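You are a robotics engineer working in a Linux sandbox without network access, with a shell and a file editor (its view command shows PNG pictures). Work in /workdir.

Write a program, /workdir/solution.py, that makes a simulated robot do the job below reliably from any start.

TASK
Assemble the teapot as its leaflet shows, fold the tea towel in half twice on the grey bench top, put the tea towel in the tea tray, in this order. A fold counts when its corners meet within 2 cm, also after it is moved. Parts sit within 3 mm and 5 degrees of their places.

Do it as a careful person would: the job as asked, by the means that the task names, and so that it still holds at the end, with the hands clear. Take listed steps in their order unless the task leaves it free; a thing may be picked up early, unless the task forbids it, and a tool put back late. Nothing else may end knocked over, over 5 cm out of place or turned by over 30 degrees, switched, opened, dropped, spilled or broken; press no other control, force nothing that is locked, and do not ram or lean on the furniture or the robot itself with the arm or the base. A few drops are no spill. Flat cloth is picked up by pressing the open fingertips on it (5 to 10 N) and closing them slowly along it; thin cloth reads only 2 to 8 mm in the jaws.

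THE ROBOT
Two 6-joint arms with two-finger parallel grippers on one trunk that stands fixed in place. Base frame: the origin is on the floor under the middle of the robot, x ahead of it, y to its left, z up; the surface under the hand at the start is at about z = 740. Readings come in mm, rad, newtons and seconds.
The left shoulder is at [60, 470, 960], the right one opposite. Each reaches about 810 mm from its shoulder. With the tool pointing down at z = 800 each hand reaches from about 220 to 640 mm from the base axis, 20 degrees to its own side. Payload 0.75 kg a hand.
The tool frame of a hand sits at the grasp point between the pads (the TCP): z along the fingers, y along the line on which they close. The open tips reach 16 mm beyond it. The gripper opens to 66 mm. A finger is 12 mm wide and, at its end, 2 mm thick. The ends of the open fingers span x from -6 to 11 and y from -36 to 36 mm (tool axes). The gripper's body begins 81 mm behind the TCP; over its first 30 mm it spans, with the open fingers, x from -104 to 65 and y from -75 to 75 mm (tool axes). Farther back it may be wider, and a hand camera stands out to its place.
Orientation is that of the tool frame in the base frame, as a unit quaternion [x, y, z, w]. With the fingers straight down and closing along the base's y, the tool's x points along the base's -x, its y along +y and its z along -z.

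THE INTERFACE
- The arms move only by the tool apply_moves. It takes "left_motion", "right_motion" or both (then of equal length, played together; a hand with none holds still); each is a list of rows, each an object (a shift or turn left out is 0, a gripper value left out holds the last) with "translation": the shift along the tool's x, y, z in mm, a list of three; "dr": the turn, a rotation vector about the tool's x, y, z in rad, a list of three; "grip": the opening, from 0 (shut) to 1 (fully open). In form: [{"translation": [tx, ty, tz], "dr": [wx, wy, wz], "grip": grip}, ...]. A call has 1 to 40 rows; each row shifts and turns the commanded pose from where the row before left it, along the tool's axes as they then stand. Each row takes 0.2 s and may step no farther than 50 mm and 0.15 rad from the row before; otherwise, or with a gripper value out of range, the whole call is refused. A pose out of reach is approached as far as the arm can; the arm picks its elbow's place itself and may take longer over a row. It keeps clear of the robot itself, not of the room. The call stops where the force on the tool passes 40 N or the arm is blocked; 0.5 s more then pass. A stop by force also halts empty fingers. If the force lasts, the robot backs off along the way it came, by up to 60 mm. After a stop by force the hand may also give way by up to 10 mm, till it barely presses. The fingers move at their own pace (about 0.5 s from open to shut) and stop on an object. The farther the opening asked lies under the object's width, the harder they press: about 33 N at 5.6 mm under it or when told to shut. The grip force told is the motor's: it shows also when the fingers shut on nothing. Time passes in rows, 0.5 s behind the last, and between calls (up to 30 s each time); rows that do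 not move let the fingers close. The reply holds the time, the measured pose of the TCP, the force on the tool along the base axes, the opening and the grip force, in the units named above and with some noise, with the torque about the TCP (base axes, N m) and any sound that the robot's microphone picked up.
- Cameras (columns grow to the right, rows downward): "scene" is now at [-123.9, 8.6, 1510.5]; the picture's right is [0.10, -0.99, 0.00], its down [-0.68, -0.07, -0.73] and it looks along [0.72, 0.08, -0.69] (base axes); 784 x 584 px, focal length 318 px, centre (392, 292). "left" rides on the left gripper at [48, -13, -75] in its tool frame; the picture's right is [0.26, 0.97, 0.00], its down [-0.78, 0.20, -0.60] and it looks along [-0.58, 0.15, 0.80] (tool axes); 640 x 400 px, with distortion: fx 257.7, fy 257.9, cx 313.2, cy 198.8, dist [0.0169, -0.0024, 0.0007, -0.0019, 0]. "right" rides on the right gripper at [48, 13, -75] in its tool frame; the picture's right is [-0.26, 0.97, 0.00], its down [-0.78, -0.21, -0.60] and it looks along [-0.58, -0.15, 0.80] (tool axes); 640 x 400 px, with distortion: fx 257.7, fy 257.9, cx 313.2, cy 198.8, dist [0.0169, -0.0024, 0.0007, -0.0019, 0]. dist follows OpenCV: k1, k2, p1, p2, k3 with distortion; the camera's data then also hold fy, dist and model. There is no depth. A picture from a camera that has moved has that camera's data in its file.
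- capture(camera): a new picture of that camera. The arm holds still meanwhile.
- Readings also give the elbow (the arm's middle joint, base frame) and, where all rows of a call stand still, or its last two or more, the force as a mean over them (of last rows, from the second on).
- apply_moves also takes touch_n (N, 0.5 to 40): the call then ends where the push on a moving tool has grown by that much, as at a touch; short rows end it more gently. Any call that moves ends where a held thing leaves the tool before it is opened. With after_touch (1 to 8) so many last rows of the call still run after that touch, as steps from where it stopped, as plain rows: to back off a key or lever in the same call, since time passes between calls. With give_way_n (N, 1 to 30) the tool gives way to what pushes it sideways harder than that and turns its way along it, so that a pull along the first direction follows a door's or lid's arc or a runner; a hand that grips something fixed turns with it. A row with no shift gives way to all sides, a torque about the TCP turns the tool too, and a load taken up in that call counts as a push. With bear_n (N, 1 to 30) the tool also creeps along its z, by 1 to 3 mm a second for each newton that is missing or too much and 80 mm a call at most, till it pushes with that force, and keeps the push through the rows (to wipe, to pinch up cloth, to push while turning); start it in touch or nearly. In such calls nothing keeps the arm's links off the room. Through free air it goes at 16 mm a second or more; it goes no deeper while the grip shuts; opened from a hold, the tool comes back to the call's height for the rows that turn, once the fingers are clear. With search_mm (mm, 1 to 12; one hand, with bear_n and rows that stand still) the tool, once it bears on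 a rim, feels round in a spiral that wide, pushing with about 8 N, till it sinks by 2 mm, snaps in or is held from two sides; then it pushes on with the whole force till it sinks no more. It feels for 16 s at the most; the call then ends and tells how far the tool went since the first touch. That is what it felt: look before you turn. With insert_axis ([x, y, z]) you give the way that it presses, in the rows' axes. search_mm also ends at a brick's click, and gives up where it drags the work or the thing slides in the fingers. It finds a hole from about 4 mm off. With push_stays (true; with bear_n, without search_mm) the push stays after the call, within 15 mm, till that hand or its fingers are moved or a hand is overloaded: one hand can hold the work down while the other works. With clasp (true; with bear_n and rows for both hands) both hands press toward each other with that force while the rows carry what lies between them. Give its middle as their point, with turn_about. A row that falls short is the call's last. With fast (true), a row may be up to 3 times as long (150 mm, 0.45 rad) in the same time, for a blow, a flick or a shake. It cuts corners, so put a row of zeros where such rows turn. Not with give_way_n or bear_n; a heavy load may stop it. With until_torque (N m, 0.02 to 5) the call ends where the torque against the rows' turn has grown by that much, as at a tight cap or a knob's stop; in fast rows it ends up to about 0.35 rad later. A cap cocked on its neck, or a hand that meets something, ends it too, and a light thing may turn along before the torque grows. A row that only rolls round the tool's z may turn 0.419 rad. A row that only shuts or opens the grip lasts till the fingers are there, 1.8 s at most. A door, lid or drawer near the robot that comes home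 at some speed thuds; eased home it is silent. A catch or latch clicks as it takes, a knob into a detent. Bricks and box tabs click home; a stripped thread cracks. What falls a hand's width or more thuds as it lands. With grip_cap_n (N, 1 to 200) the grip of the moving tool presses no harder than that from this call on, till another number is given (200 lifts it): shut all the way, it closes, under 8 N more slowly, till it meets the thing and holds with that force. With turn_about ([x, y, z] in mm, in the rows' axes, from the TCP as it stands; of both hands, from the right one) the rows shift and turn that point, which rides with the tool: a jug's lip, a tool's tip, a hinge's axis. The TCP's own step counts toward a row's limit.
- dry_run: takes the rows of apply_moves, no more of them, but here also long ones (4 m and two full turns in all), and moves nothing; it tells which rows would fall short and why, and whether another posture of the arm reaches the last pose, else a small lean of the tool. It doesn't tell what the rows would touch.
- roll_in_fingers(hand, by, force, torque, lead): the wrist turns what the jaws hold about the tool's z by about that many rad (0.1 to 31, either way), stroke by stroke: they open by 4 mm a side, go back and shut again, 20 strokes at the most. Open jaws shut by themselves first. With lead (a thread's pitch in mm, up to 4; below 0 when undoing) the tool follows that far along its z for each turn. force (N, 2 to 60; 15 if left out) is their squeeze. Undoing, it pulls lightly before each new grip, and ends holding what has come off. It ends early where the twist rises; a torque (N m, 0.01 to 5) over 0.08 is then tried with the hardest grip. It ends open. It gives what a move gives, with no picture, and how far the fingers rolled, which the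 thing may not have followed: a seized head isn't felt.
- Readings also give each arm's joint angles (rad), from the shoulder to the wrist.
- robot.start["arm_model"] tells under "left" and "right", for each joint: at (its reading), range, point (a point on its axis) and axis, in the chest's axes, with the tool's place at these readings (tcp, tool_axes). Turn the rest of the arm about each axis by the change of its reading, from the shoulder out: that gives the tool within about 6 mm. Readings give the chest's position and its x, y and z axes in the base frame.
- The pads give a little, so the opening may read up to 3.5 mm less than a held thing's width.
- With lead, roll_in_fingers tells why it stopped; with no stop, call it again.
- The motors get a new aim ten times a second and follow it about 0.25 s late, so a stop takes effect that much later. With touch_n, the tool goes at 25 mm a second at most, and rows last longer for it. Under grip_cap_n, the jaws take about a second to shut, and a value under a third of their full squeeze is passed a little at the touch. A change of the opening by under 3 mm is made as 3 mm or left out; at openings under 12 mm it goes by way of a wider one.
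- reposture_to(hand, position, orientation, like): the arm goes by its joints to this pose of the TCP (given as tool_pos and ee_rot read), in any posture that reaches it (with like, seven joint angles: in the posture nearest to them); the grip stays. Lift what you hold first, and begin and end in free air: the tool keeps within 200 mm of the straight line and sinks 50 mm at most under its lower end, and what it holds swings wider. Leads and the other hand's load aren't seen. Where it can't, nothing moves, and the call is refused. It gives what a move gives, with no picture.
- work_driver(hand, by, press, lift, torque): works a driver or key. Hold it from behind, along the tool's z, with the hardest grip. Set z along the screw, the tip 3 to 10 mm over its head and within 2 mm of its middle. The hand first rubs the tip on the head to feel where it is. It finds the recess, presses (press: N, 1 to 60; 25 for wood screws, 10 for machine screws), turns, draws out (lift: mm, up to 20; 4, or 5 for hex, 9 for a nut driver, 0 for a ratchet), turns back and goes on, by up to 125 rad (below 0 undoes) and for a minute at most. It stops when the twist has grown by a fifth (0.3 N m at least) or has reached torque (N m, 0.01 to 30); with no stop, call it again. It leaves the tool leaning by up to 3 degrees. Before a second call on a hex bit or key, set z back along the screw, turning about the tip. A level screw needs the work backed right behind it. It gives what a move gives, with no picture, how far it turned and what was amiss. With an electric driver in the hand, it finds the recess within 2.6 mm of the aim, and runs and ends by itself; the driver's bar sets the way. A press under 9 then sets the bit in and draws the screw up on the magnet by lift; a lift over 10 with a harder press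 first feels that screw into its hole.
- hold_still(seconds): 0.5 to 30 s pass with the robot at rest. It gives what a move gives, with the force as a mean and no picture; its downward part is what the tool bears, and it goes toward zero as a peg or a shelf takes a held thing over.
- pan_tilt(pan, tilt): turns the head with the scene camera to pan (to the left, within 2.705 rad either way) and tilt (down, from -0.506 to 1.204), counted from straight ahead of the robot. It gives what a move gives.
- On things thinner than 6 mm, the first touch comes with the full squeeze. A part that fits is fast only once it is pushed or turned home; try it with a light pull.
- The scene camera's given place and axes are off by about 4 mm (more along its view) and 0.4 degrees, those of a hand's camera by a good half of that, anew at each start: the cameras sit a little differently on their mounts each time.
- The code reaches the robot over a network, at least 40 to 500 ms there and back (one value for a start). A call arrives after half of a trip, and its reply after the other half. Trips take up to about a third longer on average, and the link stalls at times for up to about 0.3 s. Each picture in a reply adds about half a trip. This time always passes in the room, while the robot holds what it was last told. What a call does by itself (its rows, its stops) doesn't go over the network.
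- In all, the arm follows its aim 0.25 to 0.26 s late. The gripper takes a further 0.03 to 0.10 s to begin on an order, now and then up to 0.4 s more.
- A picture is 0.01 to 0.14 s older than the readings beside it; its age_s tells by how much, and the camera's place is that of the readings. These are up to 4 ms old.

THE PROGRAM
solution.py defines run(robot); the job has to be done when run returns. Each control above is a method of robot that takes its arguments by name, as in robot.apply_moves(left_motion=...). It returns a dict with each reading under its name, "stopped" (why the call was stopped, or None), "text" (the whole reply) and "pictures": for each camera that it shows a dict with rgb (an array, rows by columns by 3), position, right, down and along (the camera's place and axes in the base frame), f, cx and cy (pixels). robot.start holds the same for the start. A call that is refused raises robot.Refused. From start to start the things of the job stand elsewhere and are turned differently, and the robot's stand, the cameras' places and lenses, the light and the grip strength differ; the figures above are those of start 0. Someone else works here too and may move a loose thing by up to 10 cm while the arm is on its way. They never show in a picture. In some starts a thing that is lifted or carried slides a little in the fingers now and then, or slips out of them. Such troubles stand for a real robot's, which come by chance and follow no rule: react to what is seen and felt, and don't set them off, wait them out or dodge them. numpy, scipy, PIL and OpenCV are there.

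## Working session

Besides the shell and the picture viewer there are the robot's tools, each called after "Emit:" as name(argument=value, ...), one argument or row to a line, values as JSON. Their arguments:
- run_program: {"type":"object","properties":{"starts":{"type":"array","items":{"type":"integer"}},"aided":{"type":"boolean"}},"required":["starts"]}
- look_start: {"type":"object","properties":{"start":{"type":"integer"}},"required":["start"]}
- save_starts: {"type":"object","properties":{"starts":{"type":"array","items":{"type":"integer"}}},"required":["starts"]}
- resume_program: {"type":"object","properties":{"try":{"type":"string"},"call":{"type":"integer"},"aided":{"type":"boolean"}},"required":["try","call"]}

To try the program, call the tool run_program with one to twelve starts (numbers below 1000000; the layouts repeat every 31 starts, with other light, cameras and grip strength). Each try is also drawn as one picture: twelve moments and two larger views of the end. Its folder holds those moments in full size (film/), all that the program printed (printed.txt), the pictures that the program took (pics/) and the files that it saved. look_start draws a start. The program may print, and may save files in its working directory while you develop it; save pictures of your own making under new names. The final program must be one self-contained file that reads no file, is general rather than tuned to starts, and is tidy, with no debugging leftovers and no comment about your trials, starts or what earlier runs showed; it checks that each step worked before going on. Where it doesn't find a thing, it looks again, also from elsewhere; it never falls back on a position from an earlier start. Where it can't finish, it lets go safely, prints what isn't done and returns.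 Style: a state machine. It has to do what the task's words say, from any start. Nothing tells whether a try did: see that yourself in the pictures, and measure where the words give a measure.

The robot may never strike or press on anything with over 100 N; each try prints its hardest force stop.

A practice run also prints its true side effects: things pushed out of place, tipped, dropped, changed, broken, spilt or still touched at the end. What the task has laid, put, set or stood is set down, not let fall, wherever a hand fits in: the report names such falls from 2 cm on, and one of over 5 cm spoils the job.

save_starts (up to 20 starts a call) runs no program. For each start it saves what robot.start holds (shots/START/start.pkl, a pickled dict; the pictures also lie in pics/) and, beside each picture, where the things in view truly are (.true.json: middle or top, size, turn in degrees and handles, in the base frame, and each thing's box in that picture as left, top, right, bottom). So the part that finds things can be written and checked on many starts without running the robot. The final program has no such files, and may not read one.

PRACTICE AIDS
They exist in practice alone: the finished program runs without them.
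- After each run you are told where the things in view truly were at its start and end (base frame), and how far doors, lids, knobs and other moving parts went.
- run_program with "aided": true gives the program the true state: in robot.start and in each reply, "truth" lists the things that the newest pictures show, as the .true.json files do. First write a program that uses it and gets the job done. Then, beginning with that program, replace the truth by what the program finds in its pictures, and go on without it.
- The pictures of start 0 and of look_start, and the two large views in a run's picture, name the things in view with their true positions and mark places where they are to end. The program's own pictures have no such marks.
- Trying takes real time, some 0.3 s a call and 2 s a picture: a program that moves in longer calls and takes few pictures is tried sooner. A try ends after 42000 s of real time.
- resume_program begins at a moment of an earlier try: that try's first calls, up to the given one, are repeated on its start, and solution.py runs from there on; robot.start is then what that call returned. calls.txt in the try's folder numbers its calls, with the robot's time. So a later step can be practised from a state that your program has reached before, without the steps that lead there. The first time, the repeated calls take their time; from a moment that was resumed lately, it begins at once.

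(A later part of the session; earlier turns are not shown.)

View /tmp/m.png

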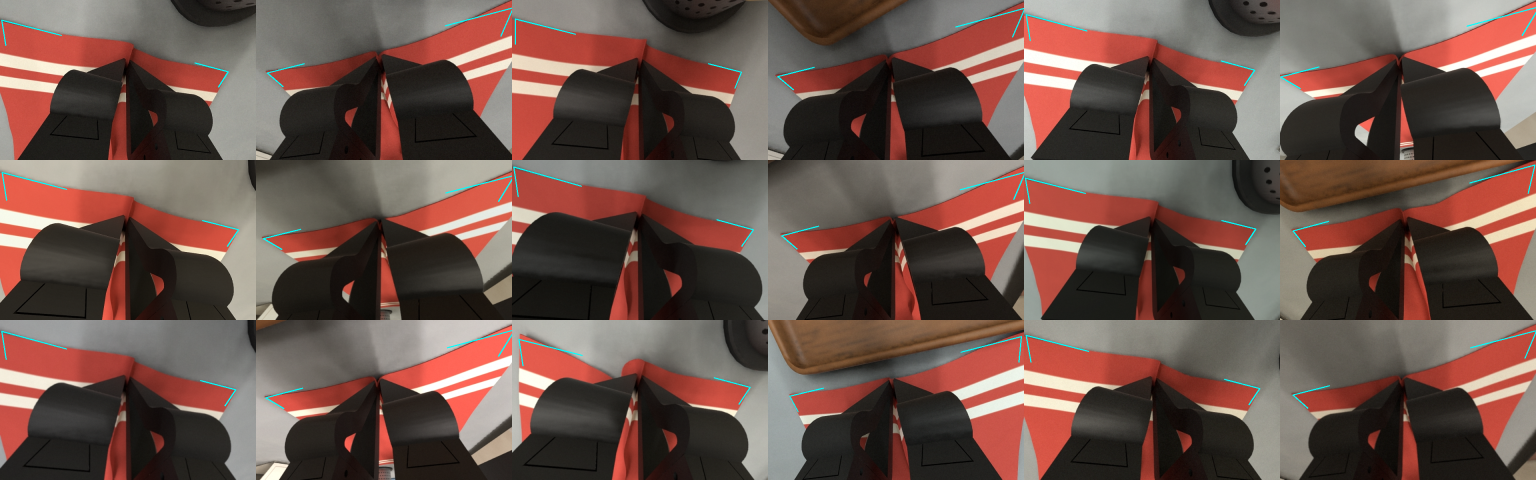

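```bash
cd /workdir && wc -l src/*.py && cat src/85_folding.py
```

```text
    65 src/00_head.py
   251 src/10_arm.py
   133 src/20_view.py
   217 src/30_parts.py
    65 src/40_calib.py
   194 src/50_bench.py
    57 src/60_grasp.py
   111 src/70_worker.py
   340 src/75_assembly.py
    90 src/80_cloth.py
   170 src/82_handwork.py
   285 src/85_folding.py
   164 src/90_job.py
  2142 total
# ---------------------------------------------------------------- folding the towel

class FirstFold(Handwork):
    """Both hands pinch the middles of the short edges, lift the towel so that it hangs doubled, and lay it down."""

    LIFT = 168

    def free_place(self, cloth):
        """Where the open towel should lie: where it is, unless it touches the tray or the teapot."""
        footprints = self.bench.footprints()[len(SIGHT_LINE):]
        if cloth.clearance(footprints) > 3:
            return cloth
        return max((cloth.shifted(by) for by in product(range(-20, 41, 10), range(-50, 51, 5))),
                   key=lambda place: min(place.clearance(footprints), 22) - length(place.middle - cloth.middle) / 10)

    def grasp(self, arm, cloth):
        """The hand's pose at its end of the towel, leaning or farther in where things stand close."""
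        obstacles = self.bench.obstacles()
        leans = (-15, -25, -5, 5, 15) if arm is self.worker.left else (0, -10, 10, -20, 20)
        poses = (pressing(cloth.point(-arm.sign * (FLAT[0] / 2 - inside), 0),
                          tool_axes(cloth.angle + np.pi * (arm.sign < 0), lean * DEG))
                 for inside in (15, 22, 30) for lean in leans)
        gap, pose = first_ample(poses, lambda pose: leeway(arm, [pose, raised(pose, 70), raised(pose, self.LIFT)],
                                                           self.GAP, obstacles), 14)
        if gap < 4:
            raise StepFailed(f"the {arm.side} hand has no room at the tea towel's edge")
        return pose

    def laying(self, cloth, grasps, strip):
        """Each hand's poses for laying down the strip: in the air, trailing its edges, at the crease and beyond it."""
        turn, back = rot_z(strip.angle - cloth.angle), np.clip(strip.middle[0] - 250, 100, 130)
        way = (-back, self.LIFT), (-back, 138), (-35, 110), (54, 8), (108, 6), (108, 56)
        return {arm: [(strip.point(0, ahead, height) + turn @ (point - cloth.middle), turn @ axes)
                      for ahead, height in way]
                for arm, (point, axes) in grasps.items()}

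    def place(self, cloth, grasps):
        obstacles, footprints = self.bench.obstacles(), self.bench.footprints()
        strips = [Cloth(at_height((x, cloth.middle[1] + y), BENCH + CLOTH), angle * DEG, STRIP)
                  for x in range(330, 431, 20) for y in range(-120, 121, 10) for angle in range(-90, -54, 7)]
        strips.sort(key=lambda strip: abs(strip.middle[1]) / 50 + abs(strip.middle[0] - 390) / 20 - strip.angle * 20
                    - min(strip.clearance(footprints), 35))

        def measure(strip):
            return min(strip.clearance(footprints) + 4, *(leeway(arm, poses, 26, obstacles)
                                                          for arm, poses in self.laying(cloth, grasps, strip).items()))

        gap, strip = first_ample(strips, measure, 16)
        dbg("strip place", gap, strip.middle, strip.angle / DEG, strip.clearance(footprints))  #DBG
        if gap < 4:
            raise StepFailed("there is no room to lay down the tea towel")
        return strip

    def run(self, cloth):
        worker, arms = self.worker, self.worker.arms
        worker.grip(arms, self.GAP, grip_cap_n=200)
        middles = []
        for arm in arms:
            corners = [cloth.corner(-arm.sign, side) for side in (1, -1)]
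            view = self.look_at(arm, raised(self.grasp(arm, cloth), 120), corners)
            middles.append(np.mean([find_corner(view, cloth, -arm.sign, side).corner(-arm.sign, side)
                                    for side in (1, -1)], axis=0))
        cloth = Cloth(np.mean(middles, axis=0), bearing(middles[1] - middles[0]), FLAT)
        grasps = {arm: self.grasp(arm, cloth) for arm in arms}
        strip = self.place(cloth, grasps)
        above, *landing, beyond, clear = in_step(self.laying(cloth, grasps, strip))
        worker.together({arm: raised(grasps[arm], 60) for arm in arms}, step=20)
        self.pinch(grasps)
        dbg_snap(worker, "left right", "pinched")  #DBG
        worker.together({arm: raised(grasps[arm], self.LIFT) for arm in arms}, step=12)
        dbg_snap(worker, "left right", "hanging")  #DBG
        self.check_hold(arms)
        worker.together(above, step=15)
        worker.together(*landing, step=12)
        dbg_snap(worker, "left right", "laid")  #DBG
        worker.stroke({arm: 10 * strip.across for arm in arms}, [10, 18, 26])
        worker.together(beyond, clear, step=8)
        return strip


class SecondFold(Handwork):
    """The left hand lifts the near end of the crease, the right one takes both layers under it by their faces,
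    and together they draw the strip closer and lay this end on the far one."""

    GAP = 44
    BITE = 36, 33               # how far in from the corners the right jaws should close, along and across the strip
    SPAN = 80                   # the distance between the hands
    # The hands' way over, as holding() takes it: they turn back, look at the far end, and come down on it.
    WAY = (224, 210, -15), (159, 172, -2), (110, 118, -5), (64, 80, -10), (27, 48, -22), (7, 30, -35)

    def __init__(self, worker):
        super().__init__(worker)
        self.places = None      # where the strip should lie to be taken, and where the folded packet will lie
        self.bite = self.BITE   # as it was seen

    def lifting(self, strip):
        """The left hand's poses: across the crease, with the end lifted like a tent, and let down again."""
        spot = strip.corner(-1, 1) + 17 * strip.along - 4 * strip.across + UP
        choices = ([pressing(spot, tool_axes(strip.angle, max(lean + 15, 10) * DEG)),
                    tips_at(spot - 38 * strip.across + 72 * UP, tool_axes(strip.angle, lean * DEG, slant * DEG)),
                    tips_at(spot - 10 * strip.across + 33 * UP, tool_axes(strip.angle, lean * DEG, (slant - 10) * DEG))]
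                   for lean, slant in ((-15, 30), (-10, 31), (-5, 33), (0, 36), (5, 40)))
        return self.easiest(self.worker.left, choices)

    def scooping(self, strip):
        """The right hand's poses: over the corners, then with its lower finger sliding under the lifted end."""
        def poses(lean):
            axes = tool_axes(strip.angle + np.pi / 2, lean * DEG, 40 * DEG)
            spot = strip.corner(-1, -1) - self.GAP / 2 * axes[:, 1]
            return [tips_at(spot + rot_z(strip.angle) @ point, axes)
                    for point in ((-22, -8, 48), (-36, 36, 45), (-33, 36, 13), (-27, 36, 3.5), (13, 34, 3))]

        return self.easiest(self.worker.right, map(poses, (20, 25, 30)))

    def holding(self, packet, behind, height, slant):
        """Both hands' poses with the held corners so far behind and above those that they are to meet."""
        left, right = self.worker.arms
        spot = packet.corner(1, -1) + rot_z(packet.angle) @ [14 - self.bite[0] - behind, self.bite[1] + 1, height]
        lefts = ([tips_at(spot + self.SPAN * packet.across + 8 * UP, tool_axes(packet.angle, lean * DEG, tilt * DEG))]
                 for tilt in (48, 41) for lean in range(-5, 31, 5))
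        # The more the right hand leans, the lower the corners hang from it.
        rights = ([tips_at(spot + more / 2 * UP, tool_axes(packet.angle + np.pi / 2, (20 + more) * DEG, slant * DEG))]
                  for more in (0, 5, 10, 15))
        return {left: self.easiest(left, lefts)[0], right: self.easiest(right, rights)[0]}

    def room_at(self, places):
        """The least room that the cloth and the hands have while the fold is made there."""
        (left, right), (strip, packet) = self.worker.arms, places
        obstacles, footprints = self.bench.obstacles(), self.bench.footprints()
        way = [self.holding(packet, *point) for point in self.WAY]
        lefts = [*self.lifting(strip.shifted((0, -12))), *(poses[left] for poses in way), withdrawn(way[-1][left], 40)]
        way.append(self.holding(packet, -35, 30, -35))
        rights = self.scooping(strip.shifted((0, 15))) + [poses[right] for poses in way]
        return min(leeway(left, lefts, self.GAP, obstacles) - 8, leeway(right, rights, self.GAP, obstacles),
                   *(cloth.clearance(footprints) + 8 for cloth in places))

    def possible_places(self):
        """Places for the strip and the packet that touch nothing, the handiest first."""
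        footprints, pairs = self.bench.footprints(), []
        for angle, x, y, near in product(range(-55, 11, 5), (370, 390, 410), range(-100, 121, 10), (350, 330)):
            packet = Cloth(at_height((x, y), BENCH + CLOTH), angle * DEG, PACKET)
            strip = packet._replace(size=STRIP)
            strip = strip.shifted(strip.along * (near - strip.corner(-1, -1)[0]) / strip.along[0])
            free = min(strip.clearance(footprints), packet.clearance(footprints), 30)
            if free > 5:
                pairs.append((abs(angle + 33) / 5 + abs(y) / 20 + abs(x - 400) / 20 - near / 5 - free, strip, packet))
        return [pair[1:] for pair in sorted(pairs, key=lambda pair: pair[0])]

    def place(self):
        """Where the strip should lie. A place once chosen is kept for as long as it leaves room."""
        if self.places is None or self.room_at(self.places) < 7:
            gap, self.places = first_ample(self.possible_places(), self.room_at, 13)
            strip, packet = self.places; footprints = self.bench.footprints(); dbg("fold place", gap, strip.middle, packet.middle, strip.angle / DEG, strip.clearance(footprints), packet.clearance(footprints))  #DBG
            if gap < 4:
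                raise StepFailed("there is no room for the second fold")
        return self.places[0]

    def take(self, strip):
        worker, (left, right) = self.worker, self.worker.arms
        if min(arm.inverse(pose)[2] for arm, poses in ((left, self.lifting(strip)), (right, self.scooping(strip)))
               for pose in poses) < 20 * DEG:
            raise StepFailed("the end of the tea towel is out of reach")
        worker.grip(worker.arms, self.GAP, grip_cap_n=200)
        view = self.look_at(left, raised(self.lifting(strip)[0], 70), [strip.corner(-1, 1)])
        strip = find_corner(view, strip, -1, 1, height=7)
        grasp, tent, lowered = self.lifting(strip)
        worker.move(left, raised(grasp, 35), step=15)
        self.pinch({left: grasp})
        worker.move(left, raised(grasp, 8), tent, step=8)
        for aside in (0, 6, 11):
            worker.settle(left, raised(tent, aside / 2), tolerance=3, step=8)
            self.check_hold([left])
            way = self.scooping(strip.shifted(aside * strip.across))
            worker.travel(right, way[0])
            dbg_snap(worker, "right", "tent")  #DBG
            view = worker.hand_view(right)
            worker.move(right, *way[1:], step=5)
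            self.bite = self.BITE
            with suppress(StepFailed):
                corner = find_corner(view, strip, -1, -1, height=4, least=0.5).corner(-1, -1)
                self.bite = (tips_of(right.pose) - corner) @ rot_z(strip.angle)
            dbg("bite", self.bite)  #DBG
            dbg_snap(worker, "right", "under")  #DBG
            worker.move(left, lowered, step=8)
            self.shut([right], 8, drift=0.5)
            dbg_snap(worker, "left right", "scooped")  #DBG
            if right.opening > TWO_LAYERS:
                return
            worker.stroke({right: -self.GAP / 2 * right.pose[1][:, 1]}, [15, 30, self.GAP])
            worker.move(right, way[2], way[1], step=8)
        raise StepFailed("the right hand does not get both layers")

    def aim_at_far_end(self, packet):
        """The packet in line with the far corner, as the right hand's camera shows it on the way over."""
        origin = packet.corner(1, -1) - 254 * packet.along
        for behind, height, aside in ((159, 172, 0), (125, 135, 15), (125, 135, 35)):
            guess = packet.shifted(-aside * packet.across)
            self.worker.together(self.holding(guess, behind, height, -2), step=10)
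            dbg_snap(self.worker, "right", "near")  #DBG
            with suppress(StepFailed):
                view = self.worker.hand_view(self.worker.right)
                corner = find_corner(view, guess, 1, -1, 45, least=0.7).corner(1, -1)
                packet = packet._replace(angle=bearing(corner - origin))
                dbg("more", length(corner - origin) - 250)  #DBG
                return packet.shifted(corner - packet.corner(1, -1))
        return packet

    def lay(self):
        worker, (left, right), packet = self.worker, self.worker.arms, self.places[1]
        lifted = {arm: raised(arm.pose, 25) for arm in worker.arms}
        worker.together(lifted, self.holding(packet, *self.WAY[0]), step=13)
        dbg_snap(worker, "scene left right", "top")  #DBG
        self.check_hold(worker.arms)
        packet = self.aim_at_far_end(packet)
        worker.together(*(self.holding(packet, *point) for point in self.WAY[2:]), step=9)
        dbg_snap(worker, "left right", "down")  #DBG
        worker.stroke({left: 10 * left.pose[1][:, 1] + 6 * UP}, [7, 13, 19, 25])
        worker.move(left, withdrawn(left.pose, 40), step=6)
        dbg_snap(worker, "left right", "low")  #DBG
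        worker.grip([right], 8)
        worker.move(right, self.holding(packet, -8, 23, -35)[right], step=4, opening=25)
        dbg_snap(worker, "right", "open")  #DBG
        worker.move(right, self.holding(packet, -35, 23, -33)[right], step=6)
        dbg_snap(worker, "right", "free")  #DBG
        worker.together({left: raised(left.pose, 50), right: (right.pose[0] + [-25, -45, 40], right.pose[1])})
        return packet


class Tow(Handwork):
    """The right hand pinches the packet's closed corner, where all layers join, and draws it over the tray's rim."""

    DIAGONAL = np.arctan2(PACKET[1], -PACKET[0])

    @property
    def berth(self):
        """The packet as it lies in the tray, with the closed corner at the far right."""
        tray = self.bench.tray
        return Cloth(at_height(tray.mean(0), TRAY_FLOOR + CLOTH), bearing(tray[0] - tray[1]), PACKET)

    def is_home(self, packet):
        dbg("home", [inset(self.bench.tray, packet.corner(*corner)) for corner in SQUARE[:, :2]])  #DBG
        return min(inset(self.bench.tray, packet.corner(*corner)) for corner in SQUARE[:, :2]) > 10

    def holding(self, point, heading):
        """The hand's pose with its jaws at a point and closing along the heading."""
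        arm, obstacles = self.worker.right, self.bench.obstacles()
        poses = (pressing(point, tool_axes(heading + np.pi / 2, lean * DEG, -5 * DEG)) for lean in (0, 10, -10, 20, 30))
        return first_ample(poses, lambda pose: leeway(arm, [raised(pose, 45)], self.GAP, obstacles), 20)

    def place(self):
        """Where the packet should lie beside the tray, with the closed corner pointing at it."""
        berth, footprints = self.berth, self.bench.footprints()
        packet = Cloth(at_height(berth.middle, BENCH + CLOTH), berth.angle + 80 * DEG - self.DIAGONAL, PACKET)
        places = (packet.shifted(berth.point(along, -aside) - packet.corner(-1, 1))
                  for aside in (140, 160, 190) for along in range(50, -80, -10))
        return first_ample(places, lambda place: place.clearance(footprints), 15)[1]

    def run(self, packet):
        worker, arm, berth = self.worker, self.worker.right, self.berth
        heading = packet.angle + self.DIAGONAL
        worker.grip([arm], self.GAP, grip_cap_n=200)
        gap, above = self.holding(packet.corner(-1, 1) + 70 * UP, heading)
        if gap < 4:
            raise StepFailed("the right hand cannot take the folded tea towel")
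        packet = find_corner(self.look_at(arm, above, [packet.corner(-1, 1)]), packet, -1, 1, height=8)
        spot = packet.corner(-1, 1) - (self.GAP / 2 - 5) * direction(heading) + UP
        grasp = self.holding(spot, heading)[1]
        worker.move(arm, raised(grasp, 40), step=15)
        self.pinch({arm: grasp}, drift=0.5)
        dbg_snap(worker, "right", "pinched")  #DBG
        worker.shift(arm, 34 * UP, step=10)
        dbg_snap(worker, "right", "lifted")  #DBG
        near = np.clip(berth.middle[0] - 320, 0, 80)
        way = [(near, -30, 30, 80), (near, 45, 30, 95),     # along, across, height and heading
               (near / 2 - 25, 78, 28, 125), (-50, 74, 22, 140), (-73, 64, 8, 150)]
        poses = [self.holding(berth.point(*point), berth.angle + turn * DEG)[1] for *point, turn in way]
        worker.move(arm, *poses[:2], step=10)
        dbg_snap(worker, "scene right", "towing")  #DBG
        self.check_hold([arm])
        worker.move(arm, *poses[2:], step=10)
        dbg_snap(worker, "right", "towed")  #DBG
        worker.stroke({arm: -10 * arm.pose[1][:, 1]}, arm.opening + np.array([7, 14, 21]))
        worker.shift(arm, 60 * UP, step=8)
        dbg_snap(worker, "right", "loose")  #DBG
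        return berth
```

```bash
cd /workdir && cat src/82_handwork.py src/90_job.py
```

```text
# ---------------------------------------------------------------- handling the towel

TWO_LAYERS = 2.0    # Jaws shut on two layers of the towel read more than this.


def holds_cloth(arm):
    return 0.8 < arm.opening < 16


def pressing(point, axes):
    """The pose with the fingertips' lower corners at a point."""
    return tips_at(point + 6 * abs(axes[2, 0]) * UP, axes)


def leeway(arm, poses, opening, obstacles):
    """The least room round the hand in these poses; below zero if one is out of reach."""
    if not all(map(arm.reaches, poses)):
        return -100.0
    return min(room(arm, pose, opening, obstacles) for pose in poses)


def first_ample(options, measure, ample):
    """The first option that measures this much, or else the best of them."""
    best = -np.inf, None
    for option in options:
        value = measure(option)
        if value > best[0]:
            best = value, option
        if value >= ample:
            break
    return best


def glide(cloth, goal, footprints):
    """The places that the cloth passes on its way to the goal, bowed so as to keep clear of things."""
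    shift, turn = goal.middle - cloth.middle, wrap(goal.angle - cloth.angle)
    shares = np.linspace(0, 1, int(max(length(shift) / 25, abs(turn) / 0.15)) + 2)

    def way(bow):
        return [Cloth(cloth.middle + shift * t + bow * 4 * t * (1 - t), cloth.angle + turn * t, cloth.size)
                for t in shares]

    return way(max(np.mgrid[-100:101:20, -100:101:20, 0:1].reshape(3, -1).T, key=lambda bow: sum(
        min(place.clearance(footprints), 20) for place in way(bow)) - length(bow) / 10))


class Handwork:
    """Pressing, sliding and pinching cloth."""

    GAP, SPREAD = 48, 56    # the jaws' opening before a pinch, and while sliding

    def __init__(self, worker):
        self.worker, self.bench = worker, worker.bench

    def easiest(self, arm, choices):
        """The first of these sets of poses that leaves the elbow well bent and the hand free, or else the best."""
        obstacles = self.bench.obstacles()
        return first_ample(choices, lambda poses: min(
            min(arm.inverse(pose)[2] / DEG - 38, room(arm, pose, self.GAP, obstacles) - 16) for pose in poses), 0)[1]

    def look_at(self, arm, pose, points):
        """A picture from near this pose, taken where the fingers do not hide the points."""
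        view, obstacles = self.worker.hand_view(arm), self.bench.obstacles()
        points = np.concatenate([point + SQUARE * [size, size, 0] for point in points for size in (10, 30)])
        ahead = unit(at_height(-pose[1][:, 0], 0))

        def shown(pose):
            share = view.shows(view.tool[0] + (points - pose[0]) @ pose[1] @ view.tool[1].T).mean()
            return share + min(leeway(arm, [pose], arm.opening, obstacles) / 15 - 1, 0)

        poses = ((pose[0] + far * ahead + high * UP, pose[1]) for high in (0, 40) for far in (0, 25, 50, 75, -25))
        self.worker.travel(arm, first_ample(poses, shown, 1)[1])
        return self.worker.hand_view(arm)

    def press(self, poses):
        self.worker.together({arm: raised(pose, 15) for arm, pose in poses.items()}, step=12)
        self.worker.together({arm: raised(pose, 1.5) for arm, pose in poses.items()}, step=3)
        self.worker.press(list(poses), 7)
        dbg("pressed", [(a.pose[0] - p[0], a.force) for a, p in poses.items()])  #DBG

    def shut(self, arms, steps, drift=0.0):
        """Close the jaws slowly on the cloth. drift: how much of their travel the hand follows sideways."""
        gap = max(arm.opening for arm in arms)
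        shifts = {arm: drift * gap * arm.pose[1][:, 1] for arm in arms}
        with suppress(StepFailed):      # Cloth that buckles between the jaws stops the call as a lost thing would.
            self.worker.stroke(shifts, np.linspace(gap, 0, steps + 1)[1:])
        self.worker.grip(arms, 0, grip_cap_n=200)
        dbg("shut", [a.opening for a in arms], dbg_true("towel"))  #DBG

    @staticmethod
    def check_hold(arms):
        if not all(map(holds_cloth, arms)):
            raise StepFailed("the tea towel is not in the fingers")

    def pinch(self, poses, drift=0.0):
        self.press(poses)
        self.shut(list(poses), int(max(arm.opening for arm in poses) / 3.2), drift)
        self.check_hold(poses)

    def let_go(self):
        """Lower any cloth that the hands hold as far as there is room, open them and lift them clear."""
        worker, obstacles = self.worker, self.bench.obstacles()
        arms = [arm for arm in worker.arms if not arm.parked]
        if any(map(holds_cloth, arms)):
            drops = np.arange(0, min(tips_of(arm.pose)[2] for arm in arms) - BENCH - 20, 10)
            drop = max(takewhile(lambda drop: all(leeway(arm, [raised(arm.pose, -drop)], self.GAP, obstacles) > 12
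                                                  for arm in arms), drops), default=0)
            worker.together({arm: raised(arm.pose, -drop) for arm in arms}, step=12)
        if arms:
            worker.grip(arms, 20, 32, 44)
            worker.together({arm: raised(arm.pose, 60) for arm in arms}, step=12)

    def strokes_of(self, arm, places, spots):
        """The ways in which a hand can press on a spot of the cloth and go along with it, longest first."""
        obstacles, halfway = self.bench.obstacles(), places[len(places) // 2]

        def poses(spot, turn):
            lean = 0
            for place in places:
                heading = bearing(halfway.point(*spot) - arm.shoulder) + turn * DEG + place.angle - halfway.angle
                for lean in range(lean, 46, 5):
                    pose = pressing(place.point(*spot), tool_axes(heading, lean * DEG))
                    if arm.reaches(raised(pose, 50)) and leeway(arm, [pose], self.SPREAD, obstacles) > 15:
                        yield pose
                        break
                else:
                    return

        turns = sorted(range(-105, 106, 15), key=abs)
        return sorted((list(poses(spot, turn)) for spot in spots for turn in turns), key=len, reverse=True)

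    def strokes(self, cloth, goal):
        """Each hand's poses for sliding the cloth. One hand pulls it; the strip takes both, which keep it taut."""
        left, right = self.worker.arms
        places = glide(cloth, goal, self.bench.footprints())

        def apart(pair):
            return room(left, pair[0], self.SPREAD, hand_points(pair[1], self.SPREAD)) > 15

        if cloth.size == STRIP:
            spreads = np.linspace(0, 3 + cloth.ridge / 2, len(places))
            near, far = ([place.shifted(sign * spread * place.along) for place, spread in zip(places, spreads)]
                         for sign in (-1, 1))
            pairs = product(self.strokes_of(left, near, [(-150, 0), (-120, 0)])[:20],
                            self.strokes_of(right, far, [(110, 0), (110, -32), (85, -32), (60, -32)])[:12])
            both = first_ample((list(takewhile(apart, zip(*pair))) for pair in pairs), len, len(places))[1]
            strokes = dict(zip((left, right), zip(*both)))
        else:
            lead = np.sign((goal.middle - cloth.middle) @ cloth.along)
            spots = [(spot * lead, 0) for spot in ((130, 90, 50) if cloth.size == FLAT else (0, 30, -30))]
            options = [(arm, self.strokes_of(arm, places, spots)[0]) for arm in (right, left)]
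            strokes = dict([max(options, key=lambda option: len(option[1]))])
        dbg("slide", [(a.side, len(p)) for a, p in strokes.items()], len(places), goal.middle, goal.angle / DEG, min([p.clearance(self.bench.footprints()) for p in places[1:]]))  #DBG
        if not strokes or min(map(len, strokes.values())) < 2:
            raise StepFailed("no hand can slide the tea towel")
        return strokes, places[min(map(len, strokes.values())) - 1]

    def slide(self, cloth, goal):
        """Push the cloth toward the goal under the fingertips, as far as one stroke goes; returns where that is."""
        worker = self.worker
        strokes, reached = self.strokes(cloth, goal)
        worker.grip(list(strokes), self.SPREAD)
        for arm, poses in strokes.items():
            worker.travel(arm, raised(poses[0], 45))
        self.press({arm: poses[0] for arm, poses in strokes.items()})
        worker.together(*in_step({arm: [raised(pose, arm.pose[0][2] - poses[0][0][2] - 2) for pose in poses[1:]]
                                  for arm, poses in strokes.items()}), step=10)
        dbg("slid", [(a.force, a.pose[0] - p[-1][0]) for a, p in strokes.items()])  #DBG
        worker.together({arm: raised(arm.pose, 50) for arm in strokes}, step=12)
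        return reached
# ---------------------------------------------------------------- the job

class Job:
    """The state machine. Each state does one step, checks it and returns the next state."""

    STEPS = "assemble the teapot", "fold the tea towel", "fold it again", "put it in the tea tray"
    TRIES = 8           # so many failures without progress end the job
    PATIENCE = 60       # and so do so many states

    def __init__(self, robot):
        self.worker = worker = Worker(robot)
        self.assembly = Assembly(worker)
        self.first_fold, self.second_fold, self.tow = FirstFold(worker), SecondFold(worker), Tow(worker)
        self.towel = self.goal = None
        self.to_do = list(self.STEPS)
        self.failures = self.slides = self.idle = 0
        self.on_failure = self.survey

    def run(self):
        state = self.survey
        while state:
            dbg("STATE", state.__name__); dbg_job(self, state)  #DBG
            self.idle += 1
            if self.idle > self.PATIENCE:
                state = self.give_up
            try:
                state = state()
            except Exception as failure:    # A refused call or a fit that breaks down is a failed step too.
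                print(f"{state.__name__}: {failure}")
                dbg("FAILED", failure, "" if isinstance(failure, StepFailed) else __import__("traceback").format_exc())  #DBG
                state = None if state == self.give_up else self.again(self.on_failure)
        print("Not done: " + "; ".join(self.to_do) if self.to_do else "All done.")

    def again(self, state):
        """The state for another try, as long as tries are left."""
        self.failures += 1
        return state if self.failures < self.TRIES else self.give_up

    def note_progress(self):
        self.failures = self.slides = self.idle = 0

    def reached(self, steps_left):
        """Note that the job has got this far."""
        if steps_left < len(self.to_do):
            del self.to_do[:len(self.to_do) - steps_left]
            self.note_progress()

    def overview(self):
        return self.worker.overview(max(self.failures - 1, 0))

    def survey(self):
        self.worker.survey(self.failures % 3)
        self.note_progress()
        self.on_failure = self.look_for_parts
        return self.go_to_part

    def look_for_parts(self):
        assembly = self.assembly
        if assembly.holding():
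            assembly.put_back()
        elif assembly.over_seat():
            assembly.release(assembly.seat)
            return self.check_part
        assembly.hold = None
        assembly.look_around(self.overview())
        return self.go_to_part

    def go_to_part(self):
        self.assembly.plan()
        if not self.assembly.approach():
            return self.again(self.go_to_part)
        return self.next_part if self.assembly.check_seat() else self.pick_part

    def pick_part(self):
        self.assembly.pick()
        return self.seat_part if self.assembly.goal is None else self.hand_over

    def hand_over(self):
        self.assembly.set_down()
        return self.go_to_part

    def seat_part(self):
        self.assembly.carry()
        self.assembly.insert()
        return self.check_part

    def check_part(self):
        self.assembly.find_part(14)
        return self.next_part if self.assembly.check_seat() else self.again(self.go_to_part)

    def next_part(self):
        self.note_progress()
        if len(self.assembly.built) < len(PARTS):
            return self.go_to_part
        self.reached(3)
        self.on_failure = self.let_go_of_towel
        return self.look_at_towel

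    def look_at_towel(self):
        """See what shape the towel is in and where it lies, and choose the step that follows from that."""
        scene = self.overview()
        dbg_snap(self.worker, "scene", "see")  #DBG
        with suppress(StepFailed):
            self.assembly.find_stack(scene)
        self.towel = towel = find_towel(scene, self.worker.bench, self.towel.angle if self.towel else -np.pi / 2)
        if towel.size == FLAT:
            self.goal, near, step = self.first_fold.free_place(towel), 8, self.fold_once
        elif towel.size == STRIP:
            self.reached(2)
            self.goal, near, step = self.second_fold.place(), 18, self.take_end
        elif towel.middle[2] < TRAY_FLOOR:
            self.reached(1)
            self.goal, near, step = self.tow.place(), 25, self.put_in_tray
        elif not self.tow.is_home(towel):
            self.goal, near, step = self.tow.berth, 0, self.give_up
        else:
            self.reached(0)
            return self.check_result
        return step if towel.is_near(self.goal, near, near / 2 * DEG) or self.slides >= 4 else self.slide_towel

    def slide_towel(self):
        self.slides += 1
        self.towel = self.tow.slide(self.towel, self.goal)
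        return self.look_at_towel

    def fold_once(self):
        self.towel = self.first_fold.run(self.towel)
        return self.look_at_towel

    def take_end(self):
        self.second_fold.take(self.towel)
        return self.fold_again

    def fold_again(self):
        self.towel = self.second_fold.lay()
        return self.look_at_towel

    def put_in_tray(self):
        self.towel = self.tow.run(self.towel)
        return self.look_at_towel

    def check_result(self):
        """See that the folds have come through the move, and that the teapot still stands complete."""
        flaws = ["fold the tea towel so that its corners meet"] if self.towel.splay > 20 else []
        self.to_do, self.on_failure = [self.STEPS[0], *flaws], self.check_result
        self.assembly.check_complete(self.overview())
        self.to_do = flaws

    def let_go_of_towel(self):
        self.slides = 0
        self.tow.let_go()
        return self.look_at_towel

    def give_up(self):
        if self.assembly.holding():
            self.assembly.put_back()
        if self.towel:
            self.tow.let_go()
        self.worker.park(*self.worker.arms)


def run(robot):
    return dbg_run(robot)  #DBG
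    Job(robot).run()
```

```bash
cd /workdir && cat src/80_cloth.py
```

```text
# ---------------------------------------------------------------- seeing the towel

FLAT, STRIP, PACKET = (402.0, 282.0), (402.0, 134.0), (196.0, 136.0)


class Cloth(namedtuple("Cloth", "middle angle size ridge splay", defaults=[0.0, 0.0])):
    """The towel as a rectangle. ridge: how much of its length is rucked up; splay: how far its layers fan out.

    Seen along its angle, the first crease is its left side and the second its near end.
    """

    @property
    def along(self):
        return direction(self.angle)

    @property
    def across(self):
        return direction(self.angle + np.pi / 2)

    def point(self, along, across, height=0.0):
        return self.middle + along * self.along + across * self.across + height * UP

    def corner(self, along, across):
        return self.point(along * self.size[0] / 2, across * self.size[1] / 2)

    def shifted(self, by):
        return self._replace(middle=self.middle + at_height(by, 0))

    def is_near(self, other, distance, angle):
        return (length(self.middle - other.middle) < distance and abs(wrap(self.angle - other.angle)) < angle
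                and self.ridge < 6)

    def clearance(self, points):
        """The distance to the nearest of the points; below zero where one lies under the cloth."""
        beyond = abs((points - self.middle) @ rot_z(self.angle))[:, :2] - np.array(self.size) / 2
        return (length(np.maximum(beyond, 0)) + np.minimum(beyond.max(1), 0)).min()


def redness(view, points):
    """How much the towel's red shows at a grid of points, from -1 to 1, and 0 where they are hidden."""
    shade = view.colour_at(points) @ [0, 1, -1]
    return (np.clip(shade / 0.25 - 1, -1, 1) * view.shows(points)).astype(np.float32)


def towel_outline(view, height):
    """Points round the largest patch of the towel's colour, taken to lie at this height."""
    grid = np.mgrid[200:900:2, -680:680:2, height:height + 0.5][..., 0].transpose(1, 2, 0)
    red = cv2.morphologyEx((redness(view, grid) > 0.2).astype(np.uint8), cv2.MORPH_OPEN, np.ones((3, 3)))
    outlines = cv2.findContours(cv2.morphologyEx(red, cv2.MORPH_CLOSE, np.ones((27, 27))), cv2.RETR_EXTERNAL,
                                cv2.CHAIN_APPROX_NONE)[0]
    if not outlines:
        raise StepFailed("the tea towel is not to be seen")
    columns, rows = max(outlines, key=cv2.contourArea)[:, 0].T
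    return grid[rows, columns]


def find_towel(view, bench, angle):
    """The towel in the shape that its outline has, facing the nearer way to this angle."""
    floor = TRAY_FLOOR if inset(bench.tray, towel_outline(view, BENCH + 4).mean(0)) > 25 else BENCH
    points = towel_outline(view, floor + 4)[:, :2].astype(np.float32)
    middle, sides, turn = cv2.minAreaRect(points)
    turn = (turn + 90 * (sides[0] < sides[1])) * DEG
    filled = cv2.contourArea(points) / (np.prod(sides) + 1)
    dbg("SEE", np.array(middle), turn / DEG, np.array(sides), filled)  #DBG
    for size in (FLAT, STRIP, PACKET):
        cloth = Cloth(at_height(middle, floor + CLOTH), angle + wrap(turn - angle, np.pi), size)
        excess = np.sort(sides)[::-1] - size
        if size == FLAT and points[:, 0].min() < SIGHT_LINE[0, 0]:
            hidden = np.clip(6 - excess[1], 0, 60)
            cloth, excess = cloth.shifted(-hidden / 2 * cloth.across), excess + [0, hidden]
        if size == STRIP:
            cloth = cloth._replace(ridge=np.clip(3 - excess[0], 0, 60))
        if filled > 0.7 and excess.min() + cloth.ridge > -25 and excess.max() < 60:
            return cloth._replace(splay=min(sides) - FLAT[1] / 2)
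    raise StepFailed("the tea towel does not lie smooth")


def find_corner(view, cloth, along, across, reach=30, height=1.0, least=0.55):
    """The cloth moved so that this corner of it lies where the picture shows it."""
    deep, wide, margin = 20, 45, 12
    wedge = np.pad(np.ones((deep, wide), np.float32), (margin, 0), constant_values=-1)
    steps = np.mgrid[-reach - margin:reach + deep, -reach - margin:reach + wide].transpose(1, 2, 0) + 0.5
    inward = np.array([-along * cloth.along, -across * cloth.across])
    red = redness(view, cloth.corner(along, across) + height * UP + steps @ inward)
    _, merit, _, spot = cv2.minMaxLoc(cv2.matchTemplate(red, wedge, cv2.TM_CCORR) / wedge.size)
    best = cloth.shifted((np.array(spot[::-1]) - reach) @ inward)
    dbg_corner(merit, best, cloth, along, across)  #DBG
    if merit < least:
        raise StepFailed("a corner of the tea towel is not where it was")
    return best
```

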